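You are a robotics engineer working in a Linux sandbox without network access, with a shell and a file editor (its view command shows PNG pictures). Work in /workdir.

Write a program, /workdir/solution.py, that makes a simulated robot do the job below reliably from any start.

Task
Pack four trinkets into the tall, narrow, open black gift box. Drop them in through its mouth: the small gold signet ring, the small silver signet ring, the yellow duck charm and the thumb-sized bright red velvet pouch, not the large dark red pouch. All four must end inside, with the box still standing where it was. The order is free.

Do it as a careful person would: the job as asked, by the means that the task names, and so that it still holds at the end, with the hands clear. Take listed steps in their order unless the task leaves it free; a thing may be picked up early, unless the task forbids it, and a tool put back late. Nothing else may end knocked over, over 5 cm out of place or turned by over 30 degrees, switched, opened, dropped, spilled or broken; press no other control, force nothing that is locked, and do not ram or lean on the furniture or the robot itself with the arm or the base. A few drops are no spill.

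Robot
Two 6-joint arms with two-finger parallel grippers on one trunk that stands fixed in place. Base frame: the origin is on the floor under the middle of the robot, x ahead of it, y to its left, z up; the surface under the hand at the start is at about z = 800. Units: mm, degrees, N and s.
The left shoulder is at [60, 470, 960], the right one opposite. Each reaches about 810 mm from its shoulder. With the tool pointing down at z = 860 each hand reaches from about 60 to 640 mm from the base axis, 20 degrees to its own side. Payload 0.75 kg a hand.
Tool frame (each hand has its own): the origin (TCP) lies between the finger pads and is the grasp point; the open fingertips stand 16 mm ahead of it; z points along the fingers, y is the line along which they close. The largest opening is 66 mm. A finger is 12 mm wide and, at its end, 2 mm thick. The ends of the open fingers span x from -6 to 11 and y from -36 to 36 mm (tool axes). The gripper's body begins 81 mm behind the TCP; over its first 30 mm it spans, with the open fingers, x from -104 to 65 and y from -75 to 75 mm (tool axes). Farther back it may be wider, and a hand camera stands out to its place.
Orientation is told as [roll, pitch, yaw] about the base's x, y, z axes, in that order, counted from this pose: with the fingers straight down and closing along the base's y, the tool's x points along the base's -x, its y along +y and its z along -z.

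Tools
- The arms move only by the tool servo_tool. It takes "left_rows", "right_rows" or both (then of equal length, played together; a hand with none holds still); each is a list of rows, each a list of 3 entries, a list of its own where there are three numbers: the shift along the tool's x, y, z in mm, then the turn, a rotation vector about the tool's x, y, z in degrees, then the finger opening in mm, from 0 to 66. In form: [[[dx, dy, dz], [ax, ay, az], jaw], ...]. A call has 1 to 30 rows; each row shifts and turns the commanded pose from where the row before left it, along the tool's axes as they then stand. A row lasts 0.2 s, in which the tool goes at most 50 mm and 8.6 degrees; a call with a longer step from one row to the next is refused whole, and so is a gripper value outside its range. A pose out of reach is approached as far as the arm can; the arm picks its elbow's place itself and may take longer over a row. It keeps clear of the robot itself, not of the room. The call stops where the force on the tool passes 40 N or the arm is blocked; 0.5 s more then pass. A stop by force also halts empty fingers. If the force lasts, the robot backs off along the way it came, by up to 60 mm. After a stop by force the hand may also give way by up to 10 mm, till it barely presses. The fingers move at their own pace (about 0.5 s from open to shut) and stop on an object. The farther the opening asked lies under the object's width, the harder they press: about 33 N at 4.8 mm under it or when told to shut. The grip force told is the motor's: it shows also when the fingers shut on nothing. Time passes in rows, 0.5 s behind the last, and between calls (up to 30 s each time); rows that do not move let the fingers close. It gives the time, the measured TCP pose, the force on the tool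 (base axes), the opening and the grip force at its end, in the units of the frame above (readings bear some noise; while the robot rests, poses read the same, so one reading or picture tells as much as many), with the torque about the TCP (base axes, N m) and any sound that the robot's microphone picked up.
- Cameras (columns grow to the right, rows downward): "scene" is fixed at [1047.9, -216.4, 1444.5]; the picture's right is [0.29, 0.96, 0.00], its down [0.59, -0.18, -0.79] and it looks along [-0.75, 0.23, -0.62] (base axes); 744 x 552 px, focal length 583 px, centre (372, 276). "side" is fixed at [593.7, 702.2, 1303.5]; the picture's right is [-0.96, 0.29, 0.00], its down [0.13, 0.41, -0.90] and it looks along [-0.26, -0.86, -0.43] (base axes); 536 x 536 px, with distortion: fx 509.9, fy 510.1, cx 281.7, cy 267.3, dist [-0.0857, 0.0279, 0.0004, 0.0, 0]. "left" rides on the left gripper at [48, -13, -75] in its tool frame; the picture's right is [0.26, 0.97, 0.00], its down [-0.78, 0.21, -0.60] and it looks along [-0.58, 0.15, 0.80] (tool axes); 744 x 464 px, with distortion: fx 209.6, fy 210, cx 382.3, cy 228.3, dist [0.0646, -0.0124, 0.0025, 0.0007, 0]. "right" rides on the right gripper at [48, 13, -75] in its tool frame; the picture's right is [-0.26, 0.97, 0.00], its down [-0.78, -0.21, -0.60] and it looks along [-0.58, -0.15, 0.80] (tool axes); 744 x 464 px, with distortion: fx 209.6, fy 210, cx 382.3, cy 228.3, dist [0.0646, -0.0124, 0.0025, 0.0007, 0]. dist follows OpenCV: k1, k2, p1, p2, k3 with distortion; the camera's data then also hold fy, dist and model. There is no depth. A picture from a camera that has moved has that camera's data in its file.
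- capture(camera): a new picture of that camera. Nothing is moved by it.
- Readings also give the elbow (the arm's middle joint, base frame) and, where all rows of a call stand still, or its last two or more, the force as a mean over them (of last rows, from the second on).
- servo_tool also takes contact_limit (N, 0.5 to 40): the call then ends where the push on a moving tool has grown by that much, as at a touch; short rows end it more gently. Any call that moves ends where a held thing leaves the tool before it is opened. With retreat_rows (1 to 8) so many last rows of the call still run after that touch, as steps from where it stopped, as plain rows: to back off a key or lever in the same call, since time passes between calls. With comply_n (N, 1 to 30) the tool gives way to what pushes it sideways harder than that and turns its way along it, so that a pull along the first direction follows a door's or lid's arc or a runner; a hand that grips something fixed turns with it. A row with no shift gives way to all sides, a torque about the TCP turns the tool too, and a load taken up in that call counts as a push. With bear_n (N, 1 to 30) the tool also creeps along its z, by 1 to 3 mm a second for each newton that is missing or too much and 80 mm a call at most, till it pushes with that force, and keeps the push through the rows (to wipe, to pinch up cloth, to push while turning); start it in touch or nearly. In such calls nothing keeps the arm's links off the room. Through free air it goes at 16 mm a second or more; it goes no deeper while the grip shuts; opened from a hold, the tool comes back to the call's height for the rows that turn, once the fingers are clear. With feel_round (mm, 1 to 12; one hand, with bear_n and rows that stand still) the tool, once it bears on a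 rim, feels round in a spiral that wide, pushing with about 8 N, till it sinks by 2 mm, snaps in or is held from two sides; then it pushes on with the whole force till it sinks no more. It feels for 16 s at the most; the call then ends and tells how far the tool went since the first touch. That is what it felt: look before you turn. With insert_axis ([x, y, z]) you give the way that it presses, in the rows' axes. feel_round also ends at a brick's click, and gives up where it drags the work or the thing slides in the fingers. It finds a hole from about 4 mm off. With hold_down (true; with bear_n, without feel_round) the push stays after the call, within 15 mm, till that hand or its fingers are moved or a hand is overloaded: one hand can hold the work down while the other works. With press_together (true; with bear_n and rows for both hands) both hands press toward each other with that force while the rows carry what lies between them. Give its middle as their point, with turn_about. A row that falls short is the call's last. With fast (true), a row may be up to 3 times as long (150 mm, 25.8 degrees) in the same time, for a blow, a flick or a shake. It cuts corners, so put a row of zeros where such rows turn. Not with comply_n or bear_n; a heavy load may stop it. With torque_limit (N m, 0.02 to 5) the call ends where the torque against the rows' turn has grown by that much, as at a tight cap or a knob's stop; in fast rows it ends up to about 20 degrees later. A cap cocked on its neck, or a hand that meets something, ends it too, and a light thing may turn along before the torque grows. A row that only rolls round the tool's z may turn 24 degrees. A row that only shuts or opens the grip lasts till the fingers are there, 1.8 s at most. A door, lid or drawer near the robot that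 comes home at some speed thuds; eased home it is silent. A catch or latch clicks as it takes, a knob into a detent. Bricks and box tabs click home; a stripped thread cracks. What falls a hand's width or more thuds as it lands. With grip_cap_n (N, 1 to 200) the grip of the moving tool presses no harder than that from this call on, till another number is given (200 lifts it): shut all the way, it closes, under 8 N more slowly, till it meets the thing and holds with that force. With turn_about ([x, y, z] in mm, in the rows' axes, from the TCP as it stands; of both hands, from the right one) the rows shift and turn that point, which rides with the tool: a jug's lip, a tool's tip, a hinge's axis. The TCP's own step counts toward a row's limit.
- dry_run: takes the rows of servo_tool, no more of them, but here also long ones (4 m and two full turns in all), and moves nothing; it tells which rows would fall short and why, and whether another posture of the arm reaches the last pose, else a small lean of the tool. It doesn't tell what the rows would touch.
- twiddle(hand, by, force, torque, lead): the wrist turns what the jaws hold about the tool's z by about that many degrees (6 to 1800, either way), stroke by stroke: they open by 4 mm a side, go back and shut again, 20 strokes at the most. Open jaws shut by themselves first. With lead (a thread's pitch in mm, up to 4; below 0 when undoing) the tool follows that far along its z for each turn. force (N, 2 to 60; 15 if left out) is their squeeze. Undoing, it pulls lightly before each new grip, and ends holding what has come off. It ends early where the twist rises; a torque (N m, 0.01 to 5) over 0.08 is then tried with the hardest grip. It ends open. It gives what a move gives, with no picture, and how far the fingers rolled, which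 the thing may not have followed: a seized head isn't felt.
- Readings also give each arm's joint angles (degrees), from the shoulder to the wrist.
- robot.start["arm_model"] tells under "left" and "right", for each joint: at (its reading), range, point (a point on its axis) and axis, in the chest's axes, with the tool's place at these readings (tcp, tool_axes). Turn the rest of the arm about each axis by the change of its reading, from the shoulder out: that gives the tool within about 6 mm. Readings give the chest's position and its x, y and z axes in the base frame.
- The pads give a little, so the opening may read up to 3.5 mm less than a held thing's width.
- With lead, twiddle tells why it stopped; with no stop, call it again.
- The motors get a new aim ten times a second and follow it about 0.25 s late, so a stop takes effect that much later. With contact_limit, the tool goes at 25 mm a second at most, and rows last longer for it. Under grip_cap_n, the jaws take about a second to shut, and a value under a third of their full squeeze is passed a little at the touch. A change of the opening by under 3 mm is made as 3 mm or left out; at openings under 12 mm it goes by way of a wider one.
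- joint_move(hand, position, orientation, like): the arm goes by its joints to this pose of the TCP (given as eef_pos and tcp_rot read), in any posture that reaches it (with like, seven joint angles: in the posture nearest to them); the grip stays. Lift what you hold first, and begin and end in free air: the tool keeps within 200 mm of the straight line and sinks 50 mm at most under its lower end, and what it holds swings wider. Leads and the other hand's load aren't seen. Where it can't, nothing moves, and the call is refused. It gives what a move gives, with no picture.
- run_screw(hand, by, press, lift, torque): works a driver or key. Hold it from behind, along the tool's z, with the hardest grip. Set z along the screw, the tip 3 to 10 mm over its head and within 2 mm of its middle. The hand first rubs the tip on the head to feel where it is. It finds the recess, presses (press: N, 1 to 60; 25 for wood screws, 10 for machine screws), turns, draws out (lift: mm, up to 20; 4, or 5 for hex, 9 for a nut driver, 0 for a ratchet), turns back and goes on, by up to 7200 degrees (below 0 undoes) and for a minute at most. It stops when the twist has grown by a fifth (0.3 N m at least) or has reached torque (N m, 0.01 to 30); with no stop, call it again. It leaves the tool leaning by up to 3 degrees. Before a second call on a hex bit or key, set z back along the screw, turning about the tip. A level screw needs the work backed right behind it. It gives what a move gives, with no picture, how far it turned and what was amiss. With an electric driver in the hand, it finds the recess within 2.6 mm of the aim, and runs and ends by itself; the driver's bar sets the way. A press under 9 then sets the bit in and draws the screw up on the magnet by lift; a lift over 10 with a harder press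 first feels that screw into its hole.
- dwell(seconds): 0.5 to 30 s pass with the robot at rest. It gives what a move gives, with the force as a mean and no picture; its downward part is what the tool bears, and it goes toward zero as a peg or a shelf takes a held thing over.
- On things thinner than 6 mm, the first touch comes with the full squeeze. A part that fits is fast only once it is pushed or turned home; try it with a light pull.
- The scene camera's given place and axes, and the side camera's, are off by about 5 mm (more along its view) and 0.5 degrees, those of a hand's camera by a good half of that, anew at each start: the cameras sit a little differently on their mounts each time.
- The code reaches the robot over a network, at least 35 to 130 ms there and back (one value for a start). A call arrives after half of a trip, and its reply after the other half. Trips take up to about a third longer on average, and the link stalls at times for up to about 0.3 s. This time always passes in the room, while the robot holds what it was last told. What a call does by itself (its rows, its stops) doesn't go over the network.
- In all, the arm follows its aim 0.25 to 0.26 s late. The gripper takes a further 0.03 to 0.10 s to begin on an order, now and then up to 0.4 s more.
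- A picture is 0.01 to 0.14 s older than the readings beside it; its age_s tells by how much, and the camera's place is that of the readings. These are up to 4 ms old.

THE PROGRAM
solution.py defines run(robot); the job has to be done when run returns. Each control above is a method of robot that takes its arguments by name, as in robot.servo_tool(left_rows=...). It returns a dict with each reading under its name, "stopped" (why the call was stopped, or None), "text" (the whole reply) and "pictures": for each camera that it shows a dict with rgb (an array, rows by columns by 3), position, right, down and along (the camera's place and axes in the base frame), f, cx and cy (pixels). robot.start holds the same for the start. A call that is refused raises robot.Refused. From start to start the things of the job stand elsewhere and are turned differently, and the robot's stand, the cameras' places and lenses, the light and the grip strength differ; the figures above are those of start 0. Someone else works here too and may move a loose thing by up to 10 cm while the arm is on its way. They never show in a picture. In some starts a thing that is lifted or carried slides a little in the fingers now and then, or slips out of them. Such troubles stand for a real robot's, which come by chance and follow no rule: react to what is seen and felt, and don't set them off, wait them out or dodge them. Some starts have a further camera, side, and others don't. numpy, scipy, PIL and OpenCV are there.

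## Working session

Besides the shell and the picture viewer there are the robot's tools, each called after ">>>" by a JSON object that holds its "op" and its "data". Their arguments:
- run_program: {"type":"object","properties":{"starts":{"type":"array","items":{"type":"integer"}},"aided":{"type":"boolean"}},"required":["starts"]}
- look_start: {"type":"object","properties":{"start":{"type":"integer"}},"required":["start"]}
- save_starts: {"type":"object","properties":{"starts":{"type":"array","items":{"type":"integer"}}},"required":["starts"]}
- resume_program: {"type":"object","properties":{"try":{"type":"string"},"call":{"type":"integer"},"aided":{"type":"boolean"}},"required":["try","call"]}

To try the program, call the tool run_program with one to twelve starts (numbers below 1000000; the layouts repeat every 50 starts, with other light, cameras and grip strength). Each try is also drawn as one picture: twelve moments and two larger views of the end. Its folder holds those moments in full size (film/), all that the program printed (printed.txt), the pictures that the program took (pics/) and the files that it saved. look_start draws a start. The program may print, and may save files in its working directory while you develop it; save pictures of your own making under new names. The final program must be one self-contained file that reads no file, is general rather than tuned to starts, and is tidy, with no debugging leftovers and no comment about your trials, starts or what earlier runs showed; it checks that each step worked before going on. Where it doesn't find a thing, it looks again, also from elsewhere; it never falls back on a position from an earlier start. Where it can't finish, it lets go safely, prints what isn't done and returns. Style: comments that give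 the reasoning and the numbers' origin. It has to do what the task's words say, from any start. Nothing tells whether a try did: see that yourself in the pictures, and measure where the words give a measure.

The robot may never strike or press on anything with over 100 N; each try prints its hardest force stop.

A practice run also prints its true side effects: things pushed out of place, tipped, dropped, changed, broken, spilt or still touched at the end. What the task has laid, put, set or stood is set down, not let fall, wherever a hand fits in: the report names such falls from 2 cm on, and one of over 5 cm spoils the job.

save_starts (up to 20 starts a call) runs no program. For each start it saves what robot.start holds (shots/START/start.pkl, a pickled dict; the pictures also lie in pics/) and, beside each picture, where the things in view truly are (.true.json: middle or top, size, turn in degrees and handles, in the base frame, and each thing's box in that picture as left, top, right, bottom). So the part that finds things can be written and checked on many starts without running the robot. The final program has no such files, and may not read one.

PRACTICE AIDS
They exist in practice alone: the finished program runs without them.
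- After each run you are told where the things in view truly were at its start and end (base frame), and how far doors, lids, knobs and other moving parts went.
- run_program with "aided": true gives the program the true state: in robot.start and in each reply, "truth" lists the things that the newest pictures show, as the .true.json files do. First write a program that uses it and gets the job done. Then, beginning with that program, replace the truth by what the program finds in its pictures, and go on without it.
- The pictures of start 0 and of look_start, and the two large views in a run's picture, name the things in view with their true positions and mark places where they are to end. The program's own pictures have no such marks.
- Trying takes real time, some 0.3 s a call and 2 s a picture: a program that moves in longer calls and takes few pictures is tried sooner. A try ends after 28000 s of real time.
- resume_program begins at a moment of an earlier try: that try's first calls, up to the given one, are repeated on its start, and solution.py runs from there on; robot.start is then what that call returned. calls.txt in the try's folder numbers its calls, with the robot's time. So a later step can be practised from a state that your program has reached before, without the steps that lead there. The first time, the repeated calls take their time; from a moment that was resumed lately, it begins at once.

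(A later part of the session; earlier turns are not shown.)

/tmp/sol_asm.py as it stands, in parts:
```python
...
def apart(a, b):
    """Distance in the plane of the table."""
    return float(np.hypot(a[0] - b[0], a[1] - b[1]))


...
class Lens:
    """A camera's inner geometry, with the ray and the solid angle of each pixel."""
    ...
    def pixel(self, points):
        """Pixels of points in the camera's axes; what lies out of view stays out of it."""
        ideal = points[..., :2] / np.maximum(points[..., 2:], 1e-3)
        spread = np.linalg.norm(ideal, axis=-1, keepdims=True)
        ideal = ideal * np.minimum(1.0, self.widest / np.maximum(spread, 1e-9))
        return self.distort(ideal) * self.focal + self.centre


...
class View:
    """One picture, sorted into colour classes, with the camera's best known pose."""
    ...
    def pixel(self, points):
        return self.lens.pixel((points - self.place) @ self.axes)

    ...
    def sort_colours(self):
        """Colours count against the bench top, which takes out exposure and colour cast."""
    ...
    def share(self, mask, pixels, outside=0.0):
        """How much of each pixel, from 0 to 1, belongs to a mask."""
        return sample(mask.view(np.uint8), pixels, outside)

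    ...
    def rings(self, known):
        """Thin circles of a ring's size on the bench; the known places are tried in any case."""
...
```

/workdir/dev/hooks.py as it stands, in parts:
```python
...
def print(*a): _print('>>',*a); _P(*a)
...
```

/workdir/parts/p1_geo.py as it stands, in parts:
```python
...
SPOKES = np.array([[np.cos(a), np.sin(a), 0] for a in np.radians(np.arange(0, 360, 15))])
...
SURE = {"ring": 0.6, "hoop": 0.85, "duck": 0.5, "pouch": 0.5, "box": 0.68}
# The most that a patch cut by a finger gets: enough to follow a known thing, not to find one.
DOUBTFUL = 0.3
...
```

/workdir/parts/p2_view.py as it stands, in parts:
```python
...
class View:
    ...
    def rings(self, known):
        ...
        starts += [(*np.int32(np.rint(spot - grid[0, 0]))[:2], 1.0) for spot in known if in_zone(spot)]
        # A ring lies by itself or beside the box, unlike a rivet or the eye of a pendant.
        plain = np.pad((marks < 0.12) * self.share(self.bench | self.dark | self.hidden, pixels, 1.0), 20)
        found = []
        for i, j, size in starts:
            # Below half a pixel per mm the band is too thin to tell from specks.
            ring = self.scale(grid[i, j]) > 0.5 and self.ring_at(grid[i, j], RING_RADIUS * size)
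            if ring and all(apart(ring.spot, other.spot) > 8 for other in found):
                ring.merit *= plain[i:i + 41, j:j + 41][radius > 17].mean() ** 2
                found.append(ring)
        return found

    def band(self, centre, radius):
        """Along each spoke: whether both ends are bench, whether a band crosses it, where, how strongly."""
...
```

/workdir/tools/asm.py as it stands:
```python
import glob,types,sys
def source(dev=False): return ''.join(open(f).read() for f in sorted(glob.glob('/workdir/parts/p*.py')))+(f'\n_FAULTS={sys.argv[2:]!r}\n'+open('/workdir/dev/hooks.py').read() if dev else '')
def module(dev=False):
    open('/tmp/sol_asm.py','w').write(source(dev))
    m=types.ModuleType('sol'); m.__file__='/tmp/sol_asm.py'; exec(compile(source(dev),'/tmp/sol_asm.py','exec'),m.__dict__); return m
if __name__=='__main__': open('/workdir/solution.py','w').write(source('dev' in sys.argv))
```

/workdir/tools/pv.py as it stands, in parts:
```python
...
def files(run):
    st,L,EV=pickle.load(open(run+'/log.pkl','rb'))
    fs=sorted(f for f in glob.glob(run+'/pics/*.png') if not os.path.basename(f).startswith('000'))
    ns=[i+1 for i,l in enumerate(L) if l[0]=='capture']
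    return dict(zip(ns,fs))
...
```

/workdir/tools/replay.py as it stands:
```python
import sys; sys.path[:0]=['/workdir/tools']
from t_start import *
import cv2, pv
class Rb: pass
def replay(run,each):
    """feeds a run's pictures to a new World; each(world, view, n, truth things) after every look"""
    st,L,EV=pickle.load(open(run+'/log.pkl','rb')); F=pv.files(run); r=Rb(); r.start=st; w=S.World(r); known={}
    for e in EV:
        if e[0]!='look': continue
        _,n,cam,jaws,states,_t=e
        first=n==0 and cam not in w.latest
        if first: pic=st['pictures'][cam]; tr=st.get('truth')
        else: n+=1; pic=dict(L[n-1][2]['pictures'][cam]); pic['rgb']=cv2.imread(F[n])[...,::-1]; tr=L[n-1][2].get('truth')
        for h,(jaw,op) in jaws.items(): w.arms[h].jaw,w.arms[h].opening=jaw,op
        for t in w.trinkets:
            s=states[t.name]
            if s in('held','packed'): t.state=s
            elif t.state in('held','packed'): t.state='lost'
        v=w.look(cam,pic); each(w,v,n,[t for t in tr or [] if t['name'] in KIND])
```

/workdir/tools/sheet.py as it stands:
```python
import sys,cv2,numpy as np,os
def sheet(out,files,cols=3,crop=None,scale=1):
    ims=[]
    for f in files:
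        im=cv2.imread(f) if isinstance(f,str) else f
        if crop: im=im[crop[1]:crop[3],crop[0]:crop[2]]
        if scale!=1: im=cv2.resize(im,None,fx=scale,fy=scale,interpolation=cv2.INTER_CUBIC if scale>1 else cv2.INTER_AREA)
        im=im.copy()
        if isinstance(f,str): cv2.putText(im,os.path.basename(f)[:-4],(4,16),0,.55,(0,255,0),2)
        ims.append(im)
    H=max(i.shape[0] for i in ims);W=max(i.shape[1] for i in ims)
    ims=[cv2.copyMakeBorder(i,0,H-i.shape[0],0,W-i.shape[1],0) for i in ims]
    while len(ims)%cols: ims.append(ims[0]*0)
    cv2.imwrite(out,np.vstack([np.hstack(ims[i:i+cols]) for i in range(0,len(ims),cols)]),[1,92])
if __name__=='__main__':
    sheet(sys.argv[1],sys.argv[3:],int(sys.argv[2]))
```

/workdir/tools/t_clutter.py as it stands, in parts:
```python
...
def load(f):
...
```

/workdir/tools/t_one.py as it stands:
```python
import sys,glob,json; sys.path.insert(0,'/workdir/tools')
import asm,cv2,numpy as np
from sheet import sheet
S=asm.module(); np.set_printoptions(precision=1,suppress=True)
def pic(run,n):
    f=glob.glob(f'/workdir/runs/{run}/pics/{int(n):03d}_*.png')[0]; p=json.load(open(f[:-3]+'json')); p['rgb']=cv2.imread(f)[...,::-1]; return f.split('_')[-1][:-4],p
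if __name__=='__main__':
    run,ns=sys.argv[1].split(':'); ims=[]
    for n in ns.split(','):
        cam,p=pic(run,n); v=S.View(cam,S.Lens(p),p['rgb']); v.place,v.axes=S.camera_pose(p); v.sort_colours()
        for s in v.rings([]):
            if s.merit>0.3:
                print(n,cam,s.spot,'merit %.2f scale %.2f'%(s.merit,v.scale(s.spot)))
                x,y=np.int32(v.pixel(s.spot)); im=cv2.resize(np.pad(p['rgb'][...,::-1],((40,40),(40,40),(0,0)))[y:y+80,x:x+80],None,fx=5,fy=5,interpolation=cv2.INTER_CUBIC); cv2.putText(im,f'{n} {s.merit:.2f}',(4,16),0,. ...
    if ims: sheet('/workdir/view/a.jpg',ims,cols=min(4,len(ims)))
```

View /workdir/view/a.jpg

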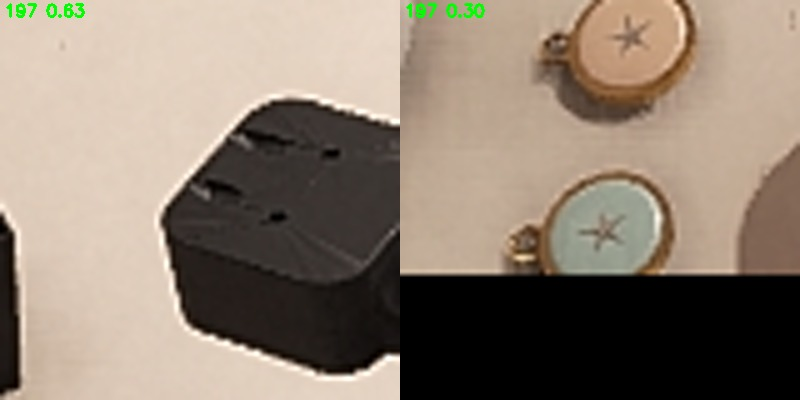

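```bash
cd /workdir; cat tools/t_ringset.py | head -50; cat tools/t_false.py | head -40; cat tools/t_start.py | head -50; cat tools/ed.py; nproc
```

```text
import sys; sys.path[:0]=['/workdir/tools']
from t_start import *
import cv2,pv
from sheet import sheet
D=sum((pickle.load(open(f,'rb')) for f in sorted(glob.glob('/tmp/ringset_*.pkl'))),[]); cur=None; res=[]; ims=[]; false=[]; t0=time.time()
for d in D:
    if d['run']!=cur: cur=d['run']; st=pickle.load(open(cur+'/log.pkl','rb'))[0]; F=pv.files(cur); lens={c:S.Lens(p) for c,p in st['pictures'].items()}
    rgb=st['pictures'][d['cam']]['rgb'] if d['n']==0 else cv2.imread(F[d['n']])[...,::-1]
    v=S.View(d['cam'],lens[d['cam']],rgb); v.place,v.axes=d['place'],d['axes']; v.hidden=np.unpackbits(d['hidden'])[:v.grey.size].reshape(v.grey.shape)>0; v.sort_colours()
    rs=[r for r in v.rings([]) if v.scale(r.spot)>.5]
    def crop(p,a,b):
        g=np.stack(np.meshgrid(p[0]+np.arange(-25,25,.4),p[1]+np.arange(-25,25,.4),803,indexing='ij'),-1)[:,:,0]; px=v.pixel(g)
        im=np.uint8(np.dstack([S.sample(v.rgb[...,c],px) for c in(2,1,0)]).clip(0,255)).copy()
        cv2.putText(im,f'{a:.2f} {b} s{v.scale(p):.1f}',(2,11),0,.4,(0,255,0),1); cv2.putText(im,f"{cur[14:].replace('start','')}:{d['n']}{d['cam'][:2]}",(2,121),0,.4,(0,255,0),1); return im
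    for r in rs:
        if r.merit>.42 and all(S.apart(r.spot,c)>30 for c in d['true']): false.append((round(float(r.merit),2),cur[14:],d['n'],crop(r.spot,r.merit,'F')))
    for p in d['spots']:
        if v.share(v.hidden,v.pixel(p+16*S.SPOKES),1.0).mean()>.2: continue
        m=max([r.merit for r in rs if S.apart(r.spot,p)<8],default=0); seed=v.ring_at(p,9.4); sm=seed.merit if seed else 0
        res.append((m,sm,v.scale(p)))
        if m<.42 and v.scale(p)>.62:
            g=np.stack(np.meshgrid(p[0]+np.arange(-25,25,.4),p[1]+np.arange(-25,25,.4),803,indexing='ij'),-1)[:,:,0]; px=v.pixel(g)
            im=np.uint8(np.dstack([S.sample(v.rgb[...,c],px) for c in(2,1,0)]).clip(0,255)).copy()
            cv2.putText(im,f'{m:.2f} {sm:.2f} s{v.scale(p):.1f}',(2,11),0,.4,(0,255,0),1); cv2.putText(im,f"{cur[14:].replace('start','')}:{d['n']}{d['cam'][:2]}",(2,121),0,.4,(0,255,0),1); ims.append(im)
res=np.array(res)
for lo,hi in((.5,.62),(.62,.8),(.8,1.5),(1.5,9)):
    k=(res[:,2]>=lo)&(res[:,2]<hi); print(lo,hi,k.sum(),'found>.1 %.2f >.42 %.2f >.6 %.2f | seeded>.42 %.2f'%((res[k,0]>.1).mean(),(res[k,0]>.42).mean(),(res[k,0]>.6).mean(),(res[k,1]>.42).mean()))
false.sort(key=lambda f:-f[0]); ims=[f[3] for f in false[:24]]+ims; print(len(false),'%.0fs'%(time.time()-t0))
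sheet('/workdir/view/a.jpg',ims[:60],cols=12)
"""merits of true and false sightings over saved starts and aided runs"""
import sys; sys.path[:0]=['/workdir/tools']
from replay import *
import replay as RP
S=RP.S
cur=[]; CROPS=[]
_s=S.World.sightings
def sg(w,view,kind):
    r=_s(w,view,kind); cur.extend((kind,view,x) for x in r); return r
S.World.sightings=sg
true={k:[] for k in S.SURE}; false={k:[] for k in S.SURE}
def take(tag,T):
    for kind,v,x in cur:
        d=min([S.apart(t['centre'],x.spot) for t in T if KIND[t['name']]==kind],default=999)
        (true if d<45 else false)[kind].append((round(float(x.merit),2),tag,v.camera,x.spot[:2].round().tolist(),round(float(v.scale(x.spot[:3])),1)))
        if d>=45 and x.merit>0.45 and kind!='box':
            px=v.pixel(x.spot[:3]); r=int(max(24,30*v.scale(x.spot[:3]))); im=cv2.getRectSubPix(np.uint8(np.clip(v.rgb-1,0,255))[...,::-1].copy(),(2*r,2*r),(float(px[0]),float(px[1])))
            im=cv2.resize(im,(150,150),interpolation=cv2.INTER_CUBIC); cv2.putText(im,f'{kind} {x.merit:.2f} s{v.scale(x.spot[:3]):.1f}',(2,12),0,.4,(0,255,0),1); cv2.putText(im,f'{tag} {v.camera[:2]}',(2,145),0,.4,(0,255,0),1); CROPS.append((kind,-x.merit,im))
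    cur.clear()
if 'starts' in sys.argv:
  for s in range(40): S.Job(R(s)); take(s,truth(s))
for pat in sys.argv[1:]:
  for run in sorted(glob.glob(f'/workdir/runs/{pat}_*')):
    seen={}
    def each(w,v,n,T):
        for t in T: seen[tuple(t['centre'])]=t
        take(run[14:]+':%d'%n,list(seen.values()))
    replay(run,each)
for k in true:
    print(k,'true',len(true[k]),np.percentile([t[0] for t in true[k]],[1,5,25,50]).round(2).tolist(),'false',len(false[k]))
    for f in sorted(false[k],key=lambda f:-f[0])[:8]: print('    ',f)

from sheet import sheet
if CROPS: sheet('/workdir/view/a.jpg',[c[2] for c in sorted(CROPS,key=lambda c:c[:2])][:48],cols=8)
import sys,time,pickle,glob,json; sys.path[:0]=['/workdir/tools']
import numpy as np, asm; S=asm.module()
np.set_printoptions(precision=1,suppress=True,linewidth=200)
KIND={'signet ring':'ring','duck charm':'duck','velvet bead pouch':'pouch','tall gift box':'box'}
def truth(s):
    th={}
    for f in glob.glob(f'/workdir/shots/{s}/pics/*.true.json'):
        for t in json.load(open(f))['things']:
            if t['name'] in KIND: th[tuple(t['centre'])]=t
    return list(th.values())
class R:
    def __init__(s,n): s.start=pickle.load(open(f'/workdir/shots/{n}/start.pkl','rb'))
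if __name__=='__main__':
  for s in (map(int,sys.argv[1:]) if sys.argv[1:] else range(40)):
    t0=time.time(); j=S.Job(R(s)); w=j.world; T=truth(s); msg=''
    for t in [w.box]+w.trinkets:
        if t.state=='lost': msg+=f' {t.name} LOST'; continue
        msg+=' %s %.0f(%s)'%(t.name[:5],min(S.apart(x['centre'],w.spot(t)) for x in T if KIND[x['name']]==t.kind),t.seen_in.camera[:2])
    print(s,'%.1fs'%(time.time()-t0),msg,w.belief['left'][:6],w.belief['right'][:6])
def sub(p,*pairs):
    p='/workdir/'+p; s=open(p).read()
    for a,b in pairs:
        assert s.count(a)==1,(p,a,s.count(a)); s=s.replace(a,b)
    open(p,'w').write(s)
2
```

```bash
cd /workdir; ls /tmp/ringset_* ; cat > tools/t_lit.py <<'E'
import sys; sys.path[:0]=['/workdir/tools']
from t_start import *
import cv2,pv
D=sum((pickle.load(open(f,'rb')) for f in sorted(glob.glob('/tmp/ringset_*.pkl'))),[]); cur=None; T=[];Fa=[]
for d in D:
    if d['run']!=cur: cur=d['run']; st=pickle.load(open(cur+'/log.pkl','rb'))[0]; F=pv.files(cur); lens={c:S.Lens(p) for c,p in st['pictures'].items()}
    rgb=st['pictures'][d['cam']]['rgb'] if d['n']==0 else cv2.imread(F[d['n']])[...,::-1]
    v=S.View(d['cam'],lens[d['cam']],rgb); v.place,v.axes=d['place'],d['axes']; v.hidden=np.unpackbits(d['hidden'])[:v.grey.size].reshape(v.grey.shape)>0; v.sort_colours()
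    for r in v.rings([]):
        if r.merit>.42:
            lit=v.share(v.bench,v.pixel(r.spot+20*S.SPOKES)).mean()
            (Fa if all(S.apart(r.spot,c)>30 for c in d['true']) else T).append((round(float(lit),2),round(float(r.merit),2),cur[14:],d['n'],d['cam']))
print(len(T),sorted(T)[:25]); print(len(Fa),sorted(Fa,key=lambda f:-f[1])[:15])
E
timeout 550 python3 tools/t_lit.py
```

```text
/tmp/ringset_009.pkl
/tmp/ringset_010.pkl
582 [(0.53, 0.48, '010_start72', 219, 'left'), (0.66, 0.54, '009_start62', 29, 'left'), (0.67, 0.61, '009_start62', 8, 'right'), (0.67, 0.65, '010_start64', 53, 'right'), (0.67, 0.74, '010_start64', 123, 'right'), (0.71, 0.48, '009_start56', 0, 'side'), (0.71, 0.66, '009_start56', 37, 'left'), (0.71, 0.75, '009_start62', 10, 'left'), (0.71, 0.75, '010_start67', 30, 'left'), (0.71, 0.77, '010_start64', 23, 'right'), (0.71, 0.78, '010_start70', 41, 'left'), (0.71, 0.81, '010_start65', 29, 'left'), (0.76, 0.61, '010_start70', 0, 'scene'), (0.76, 0.61, '010_start70', 5, 'scene'), (0.77, 0.72, '010_start64', 6, 'side'), (0.77, 0.82, '009_start53', 29, 'left'), (0.78, 0.65, '010_start72', 104, 'right'), (0.79, 0.54, '009_start52', 29, 'left'), (0.79, 0.69, '009_start50', 29, 'left'), (0.79, 0.9, '010_start71', 29, 'left'), (0.79, 0.92, '009_start59', 67, 'right'), (0.79, 0.97, '010_start73', 44, 'left'), (0.8, 0.8, '009_start52', 6, 'side'), (0.8, 0.81, '009_start52', 0, 'side'), (0.8, 0.83, '010_start67', 69, 'right')]
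26 [(1.0, 0.64, '010_start71', 23, 'left'), (0.3, 0.63, '010_start72', 182, 'right'), (1.0, 0.56, '010_start61', 67, 'right'), (0.87, 0.54, '009_start59', 0, 'side'), (0.96, 0.52, '009_start57', 0, 'scene'), (0.96, 0.52, '009_start61', 0, 'right'), (0.96, 0.52, '010_start61', 0, 'right'), (1.0, 0.51, '010_start71', 29, 'left'), (0.92, 0.48, '009_start53', 0, 'scene'), (0.83, 0.48, '010_start65', 15, 'left'), (0.97, 0.47, '009_start52', 46, 'left'), (1.0, 0.47, '010_start71', 68, 'right'), (0.96, 0.46, '009_start57', 46, 'right'), (0.94, 0.46, '009_start61', 0, 'scene'), (0.94, 0.46, '010_start61', 0, 'scene')]
```

```bash
cd /workdir; cp solution.py dev/solution_v027.py; python3 - <<'E'
import sys; sys.path.insert(0,'tools'); from ed import sub
sub('parts/p2_view.py',("""[radius > 17].mean() ** 2
""","""[radius > 17].mean() ** 2
                # With little lit bench around, it may be a mark on the robot's own dark hand.
                if self.share(self.bench, self.pixel(ring.spot + 20 * SPOKES)).mean() < 0.35:
                    ring.merit = min(ring.merit, DOUBTFUL)
"""))
sub('parts/p1_geo.py',("# The most that a patch cut by a finger gets: enough to follow a known thing, not to find one.",
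"# The most for what is cut by a finger or lies in the dark: enough to follow a known thing, not to find one."))
E
python3 tools/t_one.py 027_start424:197; python3 tools/asm.py dev
```

```text
197 scene [ 355.2 -113.3  803. ] merit 0.63 scale 0.57
197 scene [679.3 324.5 803. ] merit 0.30 scale 0.76
```

>>> {"op": "run_program", "data": {"starts": [501,505,509,513,517,521,525,529,537,541,545,549], "aided": true}}

```text
start 501: the program ran to its end; ended at 297 s after 185 calls; force stops 0; side effects: none; picture: runs/028_start501/film.png
truly, at the start (base frame, mm): signet ring middle [377.0, 19.0, 803.0], turned 150.0 degrees; tall gift box middle [429.0, -60.0, 838.0], turned 166.0 degrees; signet ring middle [352.0, -129.0, 803.0], turned 128.0 degrees; duck charm middle [547.0, 197.0, 817.0], turned -164.0 degrees; velvet bead pouch middle [532.0, -65.0, 818.0], turned -13.0 degrees; red jar lid middle [565.0, 290.0, 867.0], turned -90.0 degrees; red bead jar middle [565.0, 290.0, 835.0], turned -90.0 degrees; blue jar lid middle [565.0, 365.0, 867.0], turned -90.0 degrees; blue bead jar middle [565.0, 365.0, 835.0], turned -90.0 degrees; wide shallow drawer middle [443.0, 11.0, 698.0], slid to 0.0 (shut 0.0, open 360.0); white jar lid middle [565.0, 440.0, 867.0], turned -90.0 degrees; tall gift box lid middle [630.0, 0.0, 808.0], turned -90.0 degrees; white bead jar middle [565.0, 440.0, 835.0], turned -90.0 degrees
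truly, at the end (base frame, mm): signet ring middle [414.0, -58.0, 814.0], turned 136.0 degrees; tall gift box middle [430.0, -59.0, 838.0], turned 166.0 degrees; velvet bead pouch middle [439.0, -60.0, 824.0], turned -93.0 degrees; blue jar lid middle [565.0, 365.0, 867.0], turned -90.0 degrees; red jar lid middle [565.0, 290.0, 867.0], turned -90.0 degrees; white jar lid middle [565.0, 440.0, 867.0], turned -90.0 degrees; blue bead jar middle [565.0, 365.0, 835.0], turned -90.0 degrees; red bead jar middle [565.0, 290.0, 835.0], turned -90.0 degrees; big satin scrunchie middle [350.0, -550.0, 815.0], turned -90.0 degrees; white bead jar middle [565.0, 440.0, 835.0], turned -90.0 degrees; wing earring card middle [399.0, 604.0, 801.0], turned -90.0 degrees; index card middle [565.0, -470.0, 801.0], turned -90.0 degrees; bangle middle [570.0, 530.0, 803.0], turned -90.0 degrees; spray bottle trigger middle [753.0, 285.0, 1025.0], turned to -0.0 degrees (shut 0.0, open 20.0); resin pendant middle [680.0, 345.0, 803.0], turned 0.0 degrees; resin pendant middle [680.0, 290.0, 803.0], turned 0.0 degrees
truly, parts that move: wide shallow drawer slides from 0 (shut) to 360 (open) mm: 0 at the start, 0 to 0 on the way, 0 at the end; spray bottle trigger turns from 0 (shut) to 20 (open) degrees: -0 at the start, -0 to -0 on the way, -0 at the end; tare key slides from 0 (shut) to 2 (open) mm: -0 at the start, -0 to -0 on the way, -0 at the end
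Setback: the first ring has been moved
All four trinkets are in the box.

start 505: the program ran to its end; ended at 302 s after 178 calls; force stops 0; side effects: none; picture: runs/028_start505/film.png
truly, at the start (base frame, mm): signet ring middle [441.0, 107.0, 803.0], turned 103.0 degrees; tall gift box middle [385.0, -98.0, 838.0], turned -122.0 degrees; signet ring middle [511.0, -190.0, 803.0], turned -140.0 degrees; duck charm middle [573.0, 29.0, 817.0], turned 126.0 degrees; velvet bead pouch middle [513.0, -115.0, 818.0], turned -169.0 degrees; red jar lid middle [565.0, 240.0, 867.0], turned -90.0 degrees; red bead jar middle [565.0, 240.0, 835.0], turned -90.0 degrees; wide shallow drawer middle [443.0, -39.0, 698.0], slid to 0.0 (shut 0.0, open 360.0); blue jar lid middle [565.0, 315.0, 867.0], turned -90.0 degrees; tall gift box lid middle [630.0, -50.0, 808.0], turned -90.0 degrees; blue bead jar middle [565.0, 315.0, 835.0], turned -90.0 degrees
truly, at the end (base frame, mm): tall gift box middle [386.0, -96.0, 838.0], turned -122.0 degrees; velvet bead pouch middle [390.0, -90.0, 827.0], turned -135.0 degrees; blue jar lid middle [565.0, 315.0, 867.0], turned -90.0 degrees; white jar lid middle [565.0, 390.0, 867.0], turned -90.0 degrees; red jar lid middle [565.0, 240.0, 867.0], turned -90.0 degrees; blue bead jar middle [565.0, 315.0, 835.0], turned -90.0 degrees; white bead jar middle [565.0, 390.0, 835.0], turned -90.0 degrees; red bead jar middle [565.0, 240.0, 835.0], turned -90.0 degrees; wing earring card middle [399.0, 554.0, 801.0], turned -90.0 degrees; big satin scrunchie middle [350.0, -600.0, 815.0], turned -90.0 degrees; bangle middle [570.0, 480.0, 803.0], turned -90.0 degrees; index card middle [565.0, -520.0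, 801.0], turned -90.0 degrees; bangle middle [570.0, 565.0, 803.0], turned -90.0 degrees; spray bottle trigger middle [753.0, 235.0, 1025.0], turned to -0.0 degrees (shut 0.0, open 20.0); resin pendant middle [680.0, 350.0, 803.0], turned 0.0 degrees; resin pendant middle [680.0, 295.0, 803.0], turned 0.0 degrees
truly, parts that move: wide shallow drawer slides from 0 (shut) to 360 (open) mm: 0 at the start, 0 to 0 on the way, 0 at the end; spray bottle trigger turns from 0 (shut) to 20 (open) degrees: -0 at the start, -0 to -0 on the way, -0 at the end; tare key slides from 0 (shut) to 2 (open) mm: -0 at the start, -0 to -0 on the way, -0 at the end; embosser lever turns from 0 (shut) to 45 (open) degrees: -0 at the start, -0 to -0 on the way, -0 at the end
All four trinkets are in the box.

start 509: the program ran to its end; ended at 271 s after 170 calls; force stops 0; side effects: none; picture: runs/028_start509/film.png
truly, at the start (base frame, mm): signet ring middle [427.0, 143.0, 803.0], turned 72.0 degrees; tall gift box middle [482.0, 21.0, 838.0], turned -5.0 degrees; signet ring middle [503.0, -188.0, 803.0], turned -22.0 degrees; duck charm middle [570.0, 104.0, 817.0], turned -115.0 degrees; velvet bead pouch middle [561.0, -149.0, 818.0], turned 42.0 degrees; red jar lid middle [565.0, 240.0, 867.0], turned -90.0 degrees; red bead jar middle [565.0, 240.0, 835.0], turned -90.0 degrees; blue jar lid middle [565.0, 315.0, 867.0], turned -90.0 degrees; blue bead jar middle [565.0, 315.0, 835.0], turned -90.0 degrees; white jar lid middle [565.0, 390.0, 867.0], turned -90.0 degrees; wide shallow drawer middle [443.0, -39.0, 698.0], slid to 0.0 (shut 0.0, open 360.0); tall gift box lid middle [630.0, -50.0, 808.0], turned -90.0 degrees; white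 bead jar middle [565.0, 390.0, 835.0], turned -90.0 degrees; spray bottle trigger middle [753.0, 235.0, 1025.0], turned to -0.0 degrees (shut 0.0, open 20.0)
truly, at the end (base frame, mm): tall gift box middle [482.0, 21.0, 838.0], turned -5.0 degrees; duck charm middle [469.0, 18.0, 821.0], turned -64.0 degrees; velvet bead pouch middle [496.0, 24.0, 835.0], turned 62.0 degrees; blue jar lid middle [565.0, 315.0, 867.0], turned -90.0 degrees; white jar lid middle [565.0, 390.0, 867.0], turned -90.0 degrees; red jar lid middle [565.0, 240.0, 867.0], turned -90.0 degrees; blue bead jar middle [565.0, 315.0, 835.0], turned -90.0 degrees; white bead jar middle [565.0, 390.0, 835.0], turned -90.0 degrees; red bead jar middle [565.0, 240.0, 835.0], turned -90.0 degrees; wing earring card middle [399.0, 554.0, 801.0], turned -90.0 degrees; big satin scrunchie middle [350.0, -600.0, 815.0], turned -90.0 degrees; bangle middle [570.0, 480.0, 803.0], turned -90.0 degrees; index card middle [565.0, -520.0, 801.0], turned -90.0 degrees; bangle middle [570.0, 565.0, 803.0], turned -90.0 degrees; spray bottle trigger middle [753.0, 235.0, 1025.0], turned to -0.0 degrees (shut 0.0, open 20.0); resin pendant middle [680.0, 295.0, 803.0], turned 0.0 degrees
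truly, parts that move: wide shallow drawer slides from 0 (shut) to 360 (open) mm: 0 at the start, 0 to 0 on the way, 0 at the end; spray bottle trigger turns from 0 (shut) to 20 (open) degrees: -0 at the start, -0 to -0 on the way, -0 at the end; tare key slides from 0 (shut) to 2 (open) mm: -0 at the start, -0 to -0 on the way, -0 at the end; embosser lever turns from 0 (shut) to 45 (open) degrees: -0 at the start, -0 to -0 on the way, -0 at the end
All four trinkets are in the box.

start 513: the program ran to its end; ended at 263 s after 159 calls; force stops 0; side effects: none; picture: runs/028_start513/film.png
truly, at the start (base frame, mm): signet ring middle [500.0, 267.0, 803.0], turned -24.0 degrees; tall gift box middle [426.0, 98.0, 838.0], turned 61.0 degrees; signet ring middle [381.0, 26.0, 803.0], turned -86.0 degrees; duck charm middle [531.0, 222.0, 817.0], turned 1.0 degrees; velvet bead pouch middle [625.0, -144.0, 818.0], turned -144.0 degrees; red jar lid middle [565.0, 340.0, 867.0], turned -90.0 degrees; blue jar lid middle [565.0, 415.0, 867.0], turned -90.0 degrees; red bead jar middle [565.0, 340.0, 835.0], turned -90.0 degrees; blue bead jar middle [565.0, 415.0, 835.0], turned -90.0 degrees; white jar lid middle [565.0, 490.0, 867.0], turned -90.0 degrees; white bead jar middle [565.0, 490.0, 835.0], turned -90.0 degrees; wide shallow drawer middle [443.0, 61.0, 698.0], slid to 0.0 (shut 0.0, open 360.0); spray bottle trigger middle [753.0, 335.0, 1025.0], turned to -0.0 degrees (shut 0.0, open 20.0)
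truly, at the end (base frame, mm): tall gift box middle [426.0, 99.0, 838.0], turned 61.0 degrees; velvet bead pouch middle [434.0, 95.0, 827.0], turned -105.0 degrees; red jar lid middle [565.0, 340.0, 867.0], turned -90.0 degrees; big satin scrunchie middle [350.0, -500.0, 815.0], turned -90.0 degrees; blue jar lid middle [565.0, 415.0, 867.0], turned -90.0 degrees; red bead jar middle [565.0, 340.0, 835.0], turned -90.0 degrees; white jar lid middle [565.0, 490.0, 867.0], turned -90.0 degrees; blue bead jar middle [565.0, 415.0, 835.0], turned -90.0 degrees; white bead jar middle [565.0, 490.0, 835.0], turned -90.0 degrees; index card middle [565.0, -420.0, 801.0], turned -90.0 degrees; small satin scrunchie middle [350.0, -630.0, 814.0], turned -90.0 degrees; spray bottle trigger middle [753.0, 335.0, 1025.0], turned to -0.0 degrees (shut 0.0, open 20.0); wing earring card middle [399.0, 654.0, 801.0], turned -90.0 degrees; bangle middle [570.0, 580.0, 803.0], turned -90.0 degrees; index card middle [660.0, -420.0, 801.0], turned -90.0 degrees; resin pendant middle [680.0, 340.0, 803.0], turned 0.0 degrees
truly, parts that move: wide shallow drawer slides from 0 (shut) to 360 (open) mm: 0 at the start, 0 to 0 on the way, 0 at the end; spray bottle trigger turns from 0 (shut) to 20 (open) degrees: -0 at the start, -0 to -0 on the way, -0 at the end; embosser lever turns from 0 (shut) to 45 (open) degrees: -0 at the start, -0 to -0 on the way, -0 at the end; tare key slides from 0 (shut) to 2 (open) mm: -0 at the start, -0 to -0 on the way, -0 at the end; counter plus key slides from 0 (shut) to 2 (open) mm: -0 at the start, -0 to -0 on the way, -0 at the end
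All four trinkets are in the box.

start 517: the program ran to its end; ended at 305 s after 181 calls; force stops 0; side effects: none; picture: runs/028_start517/film.png
truly, at the start (base frame, mm): signet ring middle [447.0, 93.0, 803.0], turned 1.0 degrees; tall gift box middle [411.0, 27.0, 838.0], turned -102.0 degrees; signet ring middle [444.0, -203.0, 803.0], turned -24.0 degrees; duck charm middle [544.0, 94.0, 817.0], turned 30.0 degrees; velvet bead pouch middle [567.0, -47.0, 818.0], turned 56.0 degrees; red jar lid middle [565.0, 290.0, 867.0], turned -90.0 degrees; wide shallow drawer middle [443.0, 11.0, 698.0], slid to 0.0 (shut 0.0, open 360.0); red bead jar middle [565.0, 290.0, 835.0], turned -90.0 degrees; tall gift box lid middle [630.0, 0.0, 808.0], turned -90.0 degrees; blue jar lid middle [565.0, 365.0, 867.0], turned -90.0 degrees
truly, at the end (base frame, mm): tall gift box middle [411.0, 27.0, 838.0], turned -102.0 degrees; velvet bead pouch middle [400.0, 40.0, 821.0], turned 25.0 degrees; blue jar lid middle [565.0, 365.0, 867.0], turned -90.0 degrees; red jar lid middle [565.0, 290.0, 867.0], turned -90.0 degrees; white jar lid middle [565.0, 440.0, 867.0], turned -90.0 degrees; blue bead jar middle [565.0, 365.0, 835.0], turned -90.0 degrees; red bead jar middle [565.0, 290.0, 835.0], turned -90.0 degrees; big satin scrunchie middle [350.0, -550.0, 815.0], turned -90.0 degrees; white bead jar middle [565.0, 440.0, 835.0], turned -90.0 degrees; index card middle [565.0, -470.0, 801.0], turned -90.0 degrees; wing earring card middle [399.0, 604.0, 801.0], turned -90.0 degrees; bangle middle [570.0, 530.0, 803.0], turned -90.0 degrees; spray bottle trigger middle [753.0, 285.0, 1025.0], turned to -0.0 degrees (shut 0.0, open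 20.0); small satin scrunchie middle [350.0, -680.0, 814.0], turned -90.0 degrees; resin pendant middle [680.0, 345.0, 803.0], turned 0.0 degrees; resin pendant middle [680.0, 290.0, 803.0], turned 0.0 degrees
truly, parts that move: wide shallow drawer slides from 0 (shut) to 360 (open) mm: 0 at the start, 0 to 0 on the way, 0 at the end; spray bottle trigger turns from 0 (shut) to 20 (open) degrees: -0 at the start, -0 to -0 on the way, -0 at the end; embosser lever turns from 0 (shut) to 45 (open) degrees: -0 at the start, -0 to -0 on the way, -0 at the end; tare key slides from 0 (shut) to 2 (open) mm: -0 at the start, -0 to -0 on the way, -0 at the end
Setback: the first ring is gone from its place
All four trinkets are in the box.

start 521: the program ran to its end; ended at 269 s after 162 calls; force stops 0; side effects: none; picture: runs/028_start521/film.png
truly, at the start (base frame, mm): signet ring middle [429.0, 47.0, 803.0], turned -91.0 degrees; tall gift box middle [443.0, -48.0, 838.0], turned -7.0 degrees; signet ring middle [295.0, -115.0, 803.0], turned -139.0 degrees; duck charm middle [560.0, 126.0, 817.0], turned -171.0 degrees; velvet bead pouch middle [616.0, -152.0, 818.0], turned -20.0 degrees; wide shallow drawer middle [443.0, 11.0, 698.0], slid to 0.0 (shut 0.0, open 360.0); red jar lid middle [565.0, 290.0, 867.0], turned -90.0 degrees; red bead jar middle [565.0, 290.0, 835.0], turned -90.0 degrees; tall gift box lid middle [630.0, 0.0, 808.0], turned -90.0 degrees
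truly, at the end (base frame, mm): tall gift box middle [443.0, -48.0, 838.0], turned -7.0 degrees; velvet bead pouch middle [430.0, -59.0, 825.0], turned -26.0 degrees; blue jar lid middle [565.0, 365.0, 867.0], turned -90.0 degrees; red jar lid middle [565.0, 290.0, 867.0], turned -90.0 degrees; white jar lid middle [565.0, 440.0, 867.0], turned -90.0 degrees; big satin scrunchie middle [350.0, -550.0, 815.0], turned -90.0 degrees; blue bead jar middle [565.0, 365.0, 835.0], turned -90.0 degrees; red bead jar middle [565.0, 290.0, 835.0], turned -90.0 degrees; white bead jar middle [565.0, 440.0, 835.0], turned -90.0 degrees; index card middle [565.0, -470.0, 801.0], turned -90.0 degrees; wing earring card middle [399.0, 604.0, 801.0], turned -90.0 degrees; bangle middle [570.0, 530.0, 803.0], turned -90.0 degrees; spray bottle trigger middle [753.0, 285.0, 1025.0], turned to -0.0 degrees (shut 0.0, open 20.0); small satin scrunchie middle [350.0, -680.0, 814.0], turned -90.0 degrees; resin pendant middle [680.0, 345.0, 803.0], turned 0.0 degrees; resin pendant middle [680.0, 290.0, 803.0], turned 0.0 degrees
truly, parts that move: wide shallow drawer slides from 0 (shut) to 360 (open) mm: 0 at the start, 0 to 0 on the way, 0 at the end; spray bottle trigger turns from 0 (shut) to 20 (open) degrees: -0 at the start, -0 to -0 on the way, -0 at the end; tare key slides from 0 (shut) to 2 (open) mm: -0 at the start, -0 to -0 on the way, -0 at the end; embosser lever turns from 0 (shut) to 45 (open) degrees: -0 at the start, -0 to -0 on the way, -0 at the end
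All four trinkets are in the box.

start 525: the program ran to its end; ended at 293 s after 174 calls; force stops 0; side effects: none; picture: runs/028_start525/film.png
truly, at the start (base frame, mm): signet ring middle [441.0, 41.0, 803.0], turned -167.0 degrees; tall gift box middle [412.0, -33.0, 838.0], turned -88.0 degrees; signet ring middle [342.0, -106.0, 803.0], turned -109.0 degrees; duck charm middle [624.0, 127.0, 817.0], turned 110.0 degrees; velvet bead pouch middle [626.0, -130.0, 818.0], turned 11.0 degrees; red jar lid middle [565.0, 290.0, 867.0], turned -90.0 degrees; red bead jar middle [565.0, 290.0, 835.0], turned -90.0 degrees; blue jar lid middle [565.0, 365.0, 867.0], turned -90.0 degrees; wide shallow drawer middle [443.0, 11.0, 698.0], slid to 0.0 (shut 0.0, open 360.0)
truly, at the end (base frame, mm): signet ring middle [408.0, -15.0, 813.0], turned 168.0 degrees; tall gift box middle [412.0, -33.0, 838.0], turned -88.0 degrees; duck charm middle [402.0, -25.0, 811.0], turned -110.0 degrees; velvet bead pouch middle [414.0, -45.0, 835.0], turned 32.0 degrees; blue jar lid middle [565.0, 365.0, 867.0], turned -90.0 degrees; red jar lid middle [565.0, 290.0, 867.0], turned -90.0 degrees; white jar lid middle [565.0, 440.0, 867.0], turned -90.0 degrees; big satin scrunchie middle [350.0, -550.0, 815.0], turned -90.0 degrees; blue bead jar middle [565.0, 365.0, 835.0], turned -90.0 degrees; red bead jar middle [565.0, 290.0, 835.0], turned -90.0 degrees; white bead jar middle [565.0, 440.0, 835.0], turned -90.0 degrees; index card middle [565.0, -470.0, 801.0], turned -90.0 degrees; wing earring card middle [399.0, 604.0, 801.0], turned -90.0 degrees; bangle middle [570.0, 530.0, 803.0], turned -90.0 degrees; spray bottle trigger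 middle [753.0, 285.0, 1025.0], turned to -0.0 degrees (shut 0.0, open 20.0); small satin scrunchie middle [350.0, -680.0, 814.0], turned -90.0 degrees
truly, parts that move: wide shallow drawer slides from 0 (shut) to 360 (open) mm: 0 at the start, 0 to 0 on the way, 0 at the end; spray bottle trigger turns from 0 (shut) to 20 (open) degrees: -0 at the start, -0 to -0 on the way, -0 at the end; embosser lever turns from 0 (shut) to 45 (open) degrees: -0 at the start, -0 to -0 on the way, -0 at the end; tare key slides from 0 (shut) to 2 (open) mm: -0 at the start, -0 to -0 on the way, -0 at the end
Setback: the second ring is gone from its place
All four trinkets are in the box.

start 529: the program ran to its end; ended at 281 s after 176 calls; force stops 0; side effects: none; picture: runs/028_start529/film.png
truly, at the start (base frame, mm): signet ring middle [551.0, 234.0, 803.0], turned 76.0 degrees; tall gift box middle [489.0, -74.0, 838.0], turned -113.0 degrees; signet ring middle [366.0, -116.0, 803.0], turned -147.0 degrees; duck charm middle [565.0, 72.0, 817.0], turned 34.0 degrees; velvet bead pouch middle [581.0, -166.0, 818.0], turned -90.0 degrees; wing earring card middle [449.0, 604.0, 801.0], turned -90.0 degrees; bangle middle [620.0, 700.0, 803.0], turned -90.0 degrees; bangle middle [620.0, 615.0, 803.0], turned -90.0 degrees; bangle middle [620.0, 530.0, 803.0], turned -90.0 degrees; white jar lid middle [615.0, 440.0, 867.0], turned -90.0 degrees; wide shallow drawer middle [493.0, 11.0, 698.0], slid to 0.0 (shut 0.0, open 360.0)
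truly, at the end (base frame, mm): tall gift box middle [489.0, -73.0, 838.0], turned -113.0 degrees; velvet bead pouch middle [490.0, -74.0, 826.0], turned -68.0 degrees; big satin scrunchie middle [400.0, -550.0, 815.0], turned -90.0 degrees; red jar lid middle [615.0, 290.0, 867.0], turned -90.0 degrees; blue jar lid middle [615.0, 365.0, 867.0], turned -90.0 degrees; white jar lid middle [615.0, 440.0, 867.0], turned -90.0 degrees; red bead jar middle [615.0, 290.0, 835.0], turned -90.0 degrees; blue bead jar middle [615.0, 365.0, 835.0], turned -90.0 degrees; white bead jar middle [615.0, 440.0, 835.0], turned -90.0 degrees; wing earring card middle [449.0, 604.0, 801.0], turned -90.0 degrees; index card middle [615.0, -470.0, 801.0], turned -90.0 degrees; small satin scrunchie middle [400.0, -680.0, 814.0], turned -90.0 degrees
truly, parts that move: wide shallow drawer slides from 0 (shut) to 360 (open) mm: 0 at the start, 0 to 0 on the way, 0 at the end; tare key slides from 0 (shut) to 2 (open) mm: -0 at the start, -0 to -0 on the way, -0 at the end; spray bottle trigger turns from 0 (shut) to 20 (open) degrees: -0 at the start, -0 to -0 on the way, -0 at the end; embosser lever turns from 0 (shut) to 45 (open) degrees: -0 at the start, -0 to -0 on the way, -0 at the end
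All four trinkets are in the box.

start 537: the program ran to its end; ended at 265 s after 161 calls; force stops 0; side effects: none; picture: runs/028_start537/film.png
truly, at the start (base frame, mm): signet ring middle [407.0, 30.0, 803.0], turned -119.0 degrees; tall gift box middle [510.0, -13.0, 838.0], turned 42.0 degrees; signet ring middle [443.0, -224.0, 803.0], turned -14.0 degrees; duck charm middle [598.0, 131.0, 817.0], turned -122.0 degrees; velvet bead pouch middle [574.0, -107.0, 818.0], turned -31.0 degrees; red jar lid middle [565.0, 290.0, 867.0], turned -90.0 degrees; wide shallow drawer middle [443.0, 11.0, 698.0], slid to 0.0 (shut 0.0, open 360.0); red bead jar middle [565.0, 290.0, 835.0], turned -90.0 degrees; blue jar lid middle [565.0, 365.0, 867.0], turned -90.0 degrees; tall gift box lid middle [630.0, 0.0, 808.0], turned -90.0 degrees
truly, at the end (base frame, mm): tall gift box middle [511.0, -14.0, 838.0], turned 41.0 degrees; duck charm middle [523.0, -8.0, 820.0], turned 128.0 degrees; velvet bead pouch middle [505.0, -23.0, 838.0], turned -24.0 degrees; blue jar lid middle [565.0, 365.0, 867.0], turned -90.0 degrees; red jar lid middle [565.0, 290.0, 867.0], turned -90.0 degrees; white jar lid middle [565.0, 440.0, 867.0], turned -90.0 degrees; blue bead jar middle [565.0, 365.0, 835.0], turned -90.0 degrees; red bead jar middle [565.0, 290.0, 835.0], turned -90.0 degrees; big satin scrunchie middle [350.0, -550.0, 815.0], turned -90.0 degrees; white bead jar middle [565.0, 440.0, 835.0], turned -90.0 degrees; index card middle [565.0, -470.0, 801.0], turned -90.0 degrees; wing earring card middle [399.0, 604.0, 801.0], turned -90.0 degrees; bangle middle [570.0, 530.0, 803.0], turned -90.0 degrees; spray bottle trigger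 middle [753.0, 285.0, 1025.0], turned to -0.0 degrees (shut 0.0, open 20.0); small satin scrunchie middle [350.0, -680.0, 814.0], turned -90.0 degrees; resin pendant middle [680.0, 345.0, 803.0], turned 0.0 degrees
truly, parts that move: wide shallow drawer slides from 0 (shut) to 360 (open) mm: 0 at the start, 0 to 0 on the way, 0 at the end; spray bottle trigger turns from 0 (shut) to 20 (open) degrees: -0 at the start, -0 to -0 on the way, -0 at the end; embosser lever turns from 0 (shut) to 45 (open) degrees: -0 at the start, -0 to -0 on the way, -0 at the end; tare key slides from 0 (shut) to 2 (open) mm: -0 at the start, -0 to -0 on the way, -0 at the end
All four trinkets are in the box.

start 541: the program ran to its end; ended at 268 s after 166 calls; force stops 0; side effects: none; picture: runs/028_start541/film.png
truly, at the start (base frame, mm): signet ring middle [308.0, 118.0, 803.0], turned -85.0 degrees; tall gift box middle [455.0, -24.0, 838.0], turned -51.0 degrees; signet ring middle [375.0, -31.0, 803.0], turned -33.0 degrees; duck charm middle [498.0, 202.0, 817.0], turned 94.0 degrees; velvet bead pouch middle [479.0, -141.0, 818.0], turned 42.0 degrees; red jar lid middle [515.0, 290.0, 867.0], turned -90.0 degrees; blue jar lid middle [515.0, 365.0, 867.0], turned -90.0 degrees; red bead jar middle [515.0, 290.0, 835.0], turned -90.0 degrees; blue bead jar middle [515.0, 365.0, 835.0], turned -90.0 degrees; white jar lid middle [515.0, 440.0, 867.0], turned -90.0 degrees; spray bottle trigger middle [703.0, 285.0, 1025.0], turned to -0.0 degrees (shut 0.0, open 20.0); white bead jar middle [515.0, 440.0, 835.0], turned -90.0 degrees; resin pendant middle [630.0, 290.0, 803.0], turned 0.0 degrees; resin pendant middle [630.0, 345.0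, 803.0], turned 0.0 degrees; wide shallow drawer middle [393.0, 11.0, 698.0], slid to 0.0 (shut 0.0, open 360.0); tall gift box lid middle [580.0, 0.0, 808.0], turned -90.0 degrees
truly, at the end (base frame, mm): tall gift box middle [455.0, -24.0, 838.0], turned -51.0 degrees; velvet bead pouch middle [465.0, -17.0, 837.0], turned 50.0 degrees; blue jar lid middle [515.0, 365.0, 867.0], turned -90.0 degrees; red jar lid middle [515.0, 290.0, 867.0], turned -90.0 degrees; white jar lid middle [515.0, 440.0, 867.0], turned -90.0 degrees; blue bead jar middle [515.0, 365.0, 835.0], turned -90.0 degrees; red bead jar middle [515.0, 290.0, 835.0], turned -90.0 degrees; white bead jar middle [515.0, 440.0, 835.0], turned -90.0 degrees; index card middle [515.0, -470.0, 801.0], turned -90.0 degrees; spray bottle trigger middle [703.0, 285.0, 1025.0], turned to -0.0 degrees (shut 0.0, open 20.0); wing earring card middle [349.0, 604.0, 801.0], turned -90.0 degrees; bangle middle [520.0, 530.0, 803.0], turned -90.0 degrees; resin pendant middle [630.0, 345.0, 803.0], turned 0.0 degrees; resin pendant middle [630.0, 290.0, 803.0], turned 0.0 degrees; resin pendant middle [630.0, 400.0, 803.0], turned 0.0 degrees; index card middle [610.0, -470.0, 801.0], turned -90.0 degrees
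truly, parts that move: spray bottle trigger turns from 0 (shut) to 20 (open) degrees: -0 at the start, -0 to -0 on the way, -0 at the end; wide shallow drawer slides from 0 (shut) to 360 (open) mm: 0 at the start, 0 to 0 on the way, 0 at the end; embosser lever turns from 0 (shut) to 45 (open) degrees: -0 at the start, -0 to -0 on the way, -0 at the end; tare key slides from 0 (shut) to 2 (open) mm: -0 at the start, -0 to -0 on the way, -0 at the end
All four trinkets are in the box.

start 545: the program ran to its end; ended at 310 s after 176 calls; force stops 0; side effects: none; picture: runs/028_start545/film.png
truly, at the start (base frame, mm): signet ring middle [323.0, 127.0, 803.0], turned 148.0 degrees; tall gift box middle [514.0, 94.0, 838.0], turned -84.0 degrees; signet ring middle [447.0, -144.0, 803.0], turned -164.0 degrees; duck charm middle [554.0, 223.0, 817.0], turned -32.0 degrees; velvet bead pouch middle [597.0, -137.0, 818.0], turned 99.0 degrees; red jar lid middle [565.0, 290.0, 867.0], turned -90.0 degrees; blue jar lid middle [565.0, 365.0, 867.0], turned -90.0 degrees; red bead jar middle [565.0, 290.0, 835.0], turned -90.0 degrees; blue bead jar middle [565.0, 365.0, 835.0], turned -90.0 degrees; white jar lid middle [565.0, 440.0, 867.0], turned -90.0 degrees
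truly, at the end (base frame, mm): tall gift box middle [514.0, 94.0, 838.0], turned -84.0 degrees; velvet bead pouch middle [503.0, 99.0, 816.0], turned 155.0 degrees; blue jar lid middle [565.0, 365.0, 867.0], turned -90.0 degrees; red jar lid middle [565.0, 290.0, 867.0], turned -90.0 degrees; white jar lid middle [565.0, 440.0, 867.0], turned -90.0 degrees; big satin scrunchie middle [350.0, -550.0, 815.0], turned -90.0 degrees; blue bead jar middle [565.0, 365.0, 835.0], turned -90.0 degrees; red bead jar middle [565.0, 290.0, 835.0], turned -90.0 degrees; white bead jar middle [565.0, 440.0, 835.0], turned -90.0 degrees; index card middle [565.0, -470.0, 801.0], turned -90.0 degrees; wing earring card middle [399.0, 604.0, 801.0], turned -90.0 degrees; bangle middle [570.0, 530.0, 803.0], turned -90.0 degrees; spray bottle trigger middle [753.0, 285.0, 1025.0], turned to -0.0 degrees (shut 0.0, open 20.0); small satin scrunchie middle [350.0, -680.0, 814.0], turned -90.0 degrees; resin pendant middle [680.0, 345.0, 803.0], turned 0.0 degrees; resin pendant middle [680.0, 290.0, 803.0], turned 0.0 degrees
truly, parts that move: spray bottle trigger turns from 0 (shut) to 20 (open) degrees: -0 at the start, -0 to -0 on the way, -0 at the end; wide shallow drawer slides from 0 (shut) to 360 (open) mm: 0 at the start, 0 to 0 on the way, 0 at the end; tare key slides from 0 (shut) to 2 (open) mm: -0 at the start, -0 to -0 on the way, -0 at the end; embosser lever turns from 0 (shut) to 45 (open) degrees: -0 at the start, -0 to -0 on the way, -0 at the end
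Setback: the first ring has been moved
All four trinkets are in the box.

start 549: the program ran to its end; ended at 274 s after 162 calls; force stops 0; side effects: none; picture: runs/028_start549/film.png
truly, at the start (base frame, mm): signet ring middle [368.0, 103.0, 803.0], turned -3.0 degrees; tall gift box middle [524.0, -101.0, 838.0], turned -98.0 degrees; signet ring middle [345.0, -112.0, 803.0], turned 108.0 degrees; duck charm middle [656.0, 148.0, 817.0], turned 61.0 degrees; velvet bead pouch middle [615.0, -237.0, 818.0], turned -7.0 degrees; red jar lid middle [615.0, 240.0, 867.0], turned -90.0 degrees; wide shallow drawer middle [493.0, -39.0, 698.0], slid to 0.0 (shut 0.0, open 360.0); red bead jar middle [615.0, 240.0, 835.0], turned -90.0 degrees
truly, at the end (base frame, mm): tall gift box middle [523.0, -101.0, 838.0], turned -98.0 degrees; blue jar lid middle [615.0, 315.0, 867.0], turned -90.0 degrees; white jar lid middle [615.0, 390.0, 867.0], turned -90.0 degrees; red jar lid middle [615.0, 240.0, 867.0], turned -90.0 degrees; wing earring card middle [449.0, 554.0, 801.0], turned -90.0 degrees; blue bead jar middle [615.0, 315.0, 835.0], turned -90.0 degrees; big satin scrunchie middle [400.0, -600.0, 815.0], turned -90.0 degrees; white bead jar middle [615.0, 390.0, 835.0], turned -90.0 degrees; red bead jar middle [615.0, 240.0, 835.0], turned -90.0 degrees; bangle middle [620.0, 480.0, 803.0], turned -90.0 degrees; index card middle [615.0, -520.0, 801.0], turned -90.0 degrees
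truly, parts that move: wide shallow drawer slides from 0 (shut) to 360 (open) mm: 0 at the start, 0 to 0 on the way, 0 at the end; embosser lever turns from 0 (shut) to 45 (open) degrees: -0 at the start, -0 to -0 on the way, -0 at the end; tare key slides from 0 (shut) to 2 (open) mm: -0 at the start, -0 to -0 on the way, -0 at the end; spray bottle trigger turns from 0 (shut) to 20 (open) degrees: -0 at the start, -0 to -0 on the way, -0 at the end; counter plus key slides from 0 (shut) to 2 (open) mm: -0 at the start, -0 to -0 on the way, -0 at the end
All four trinkets are in the box.
```

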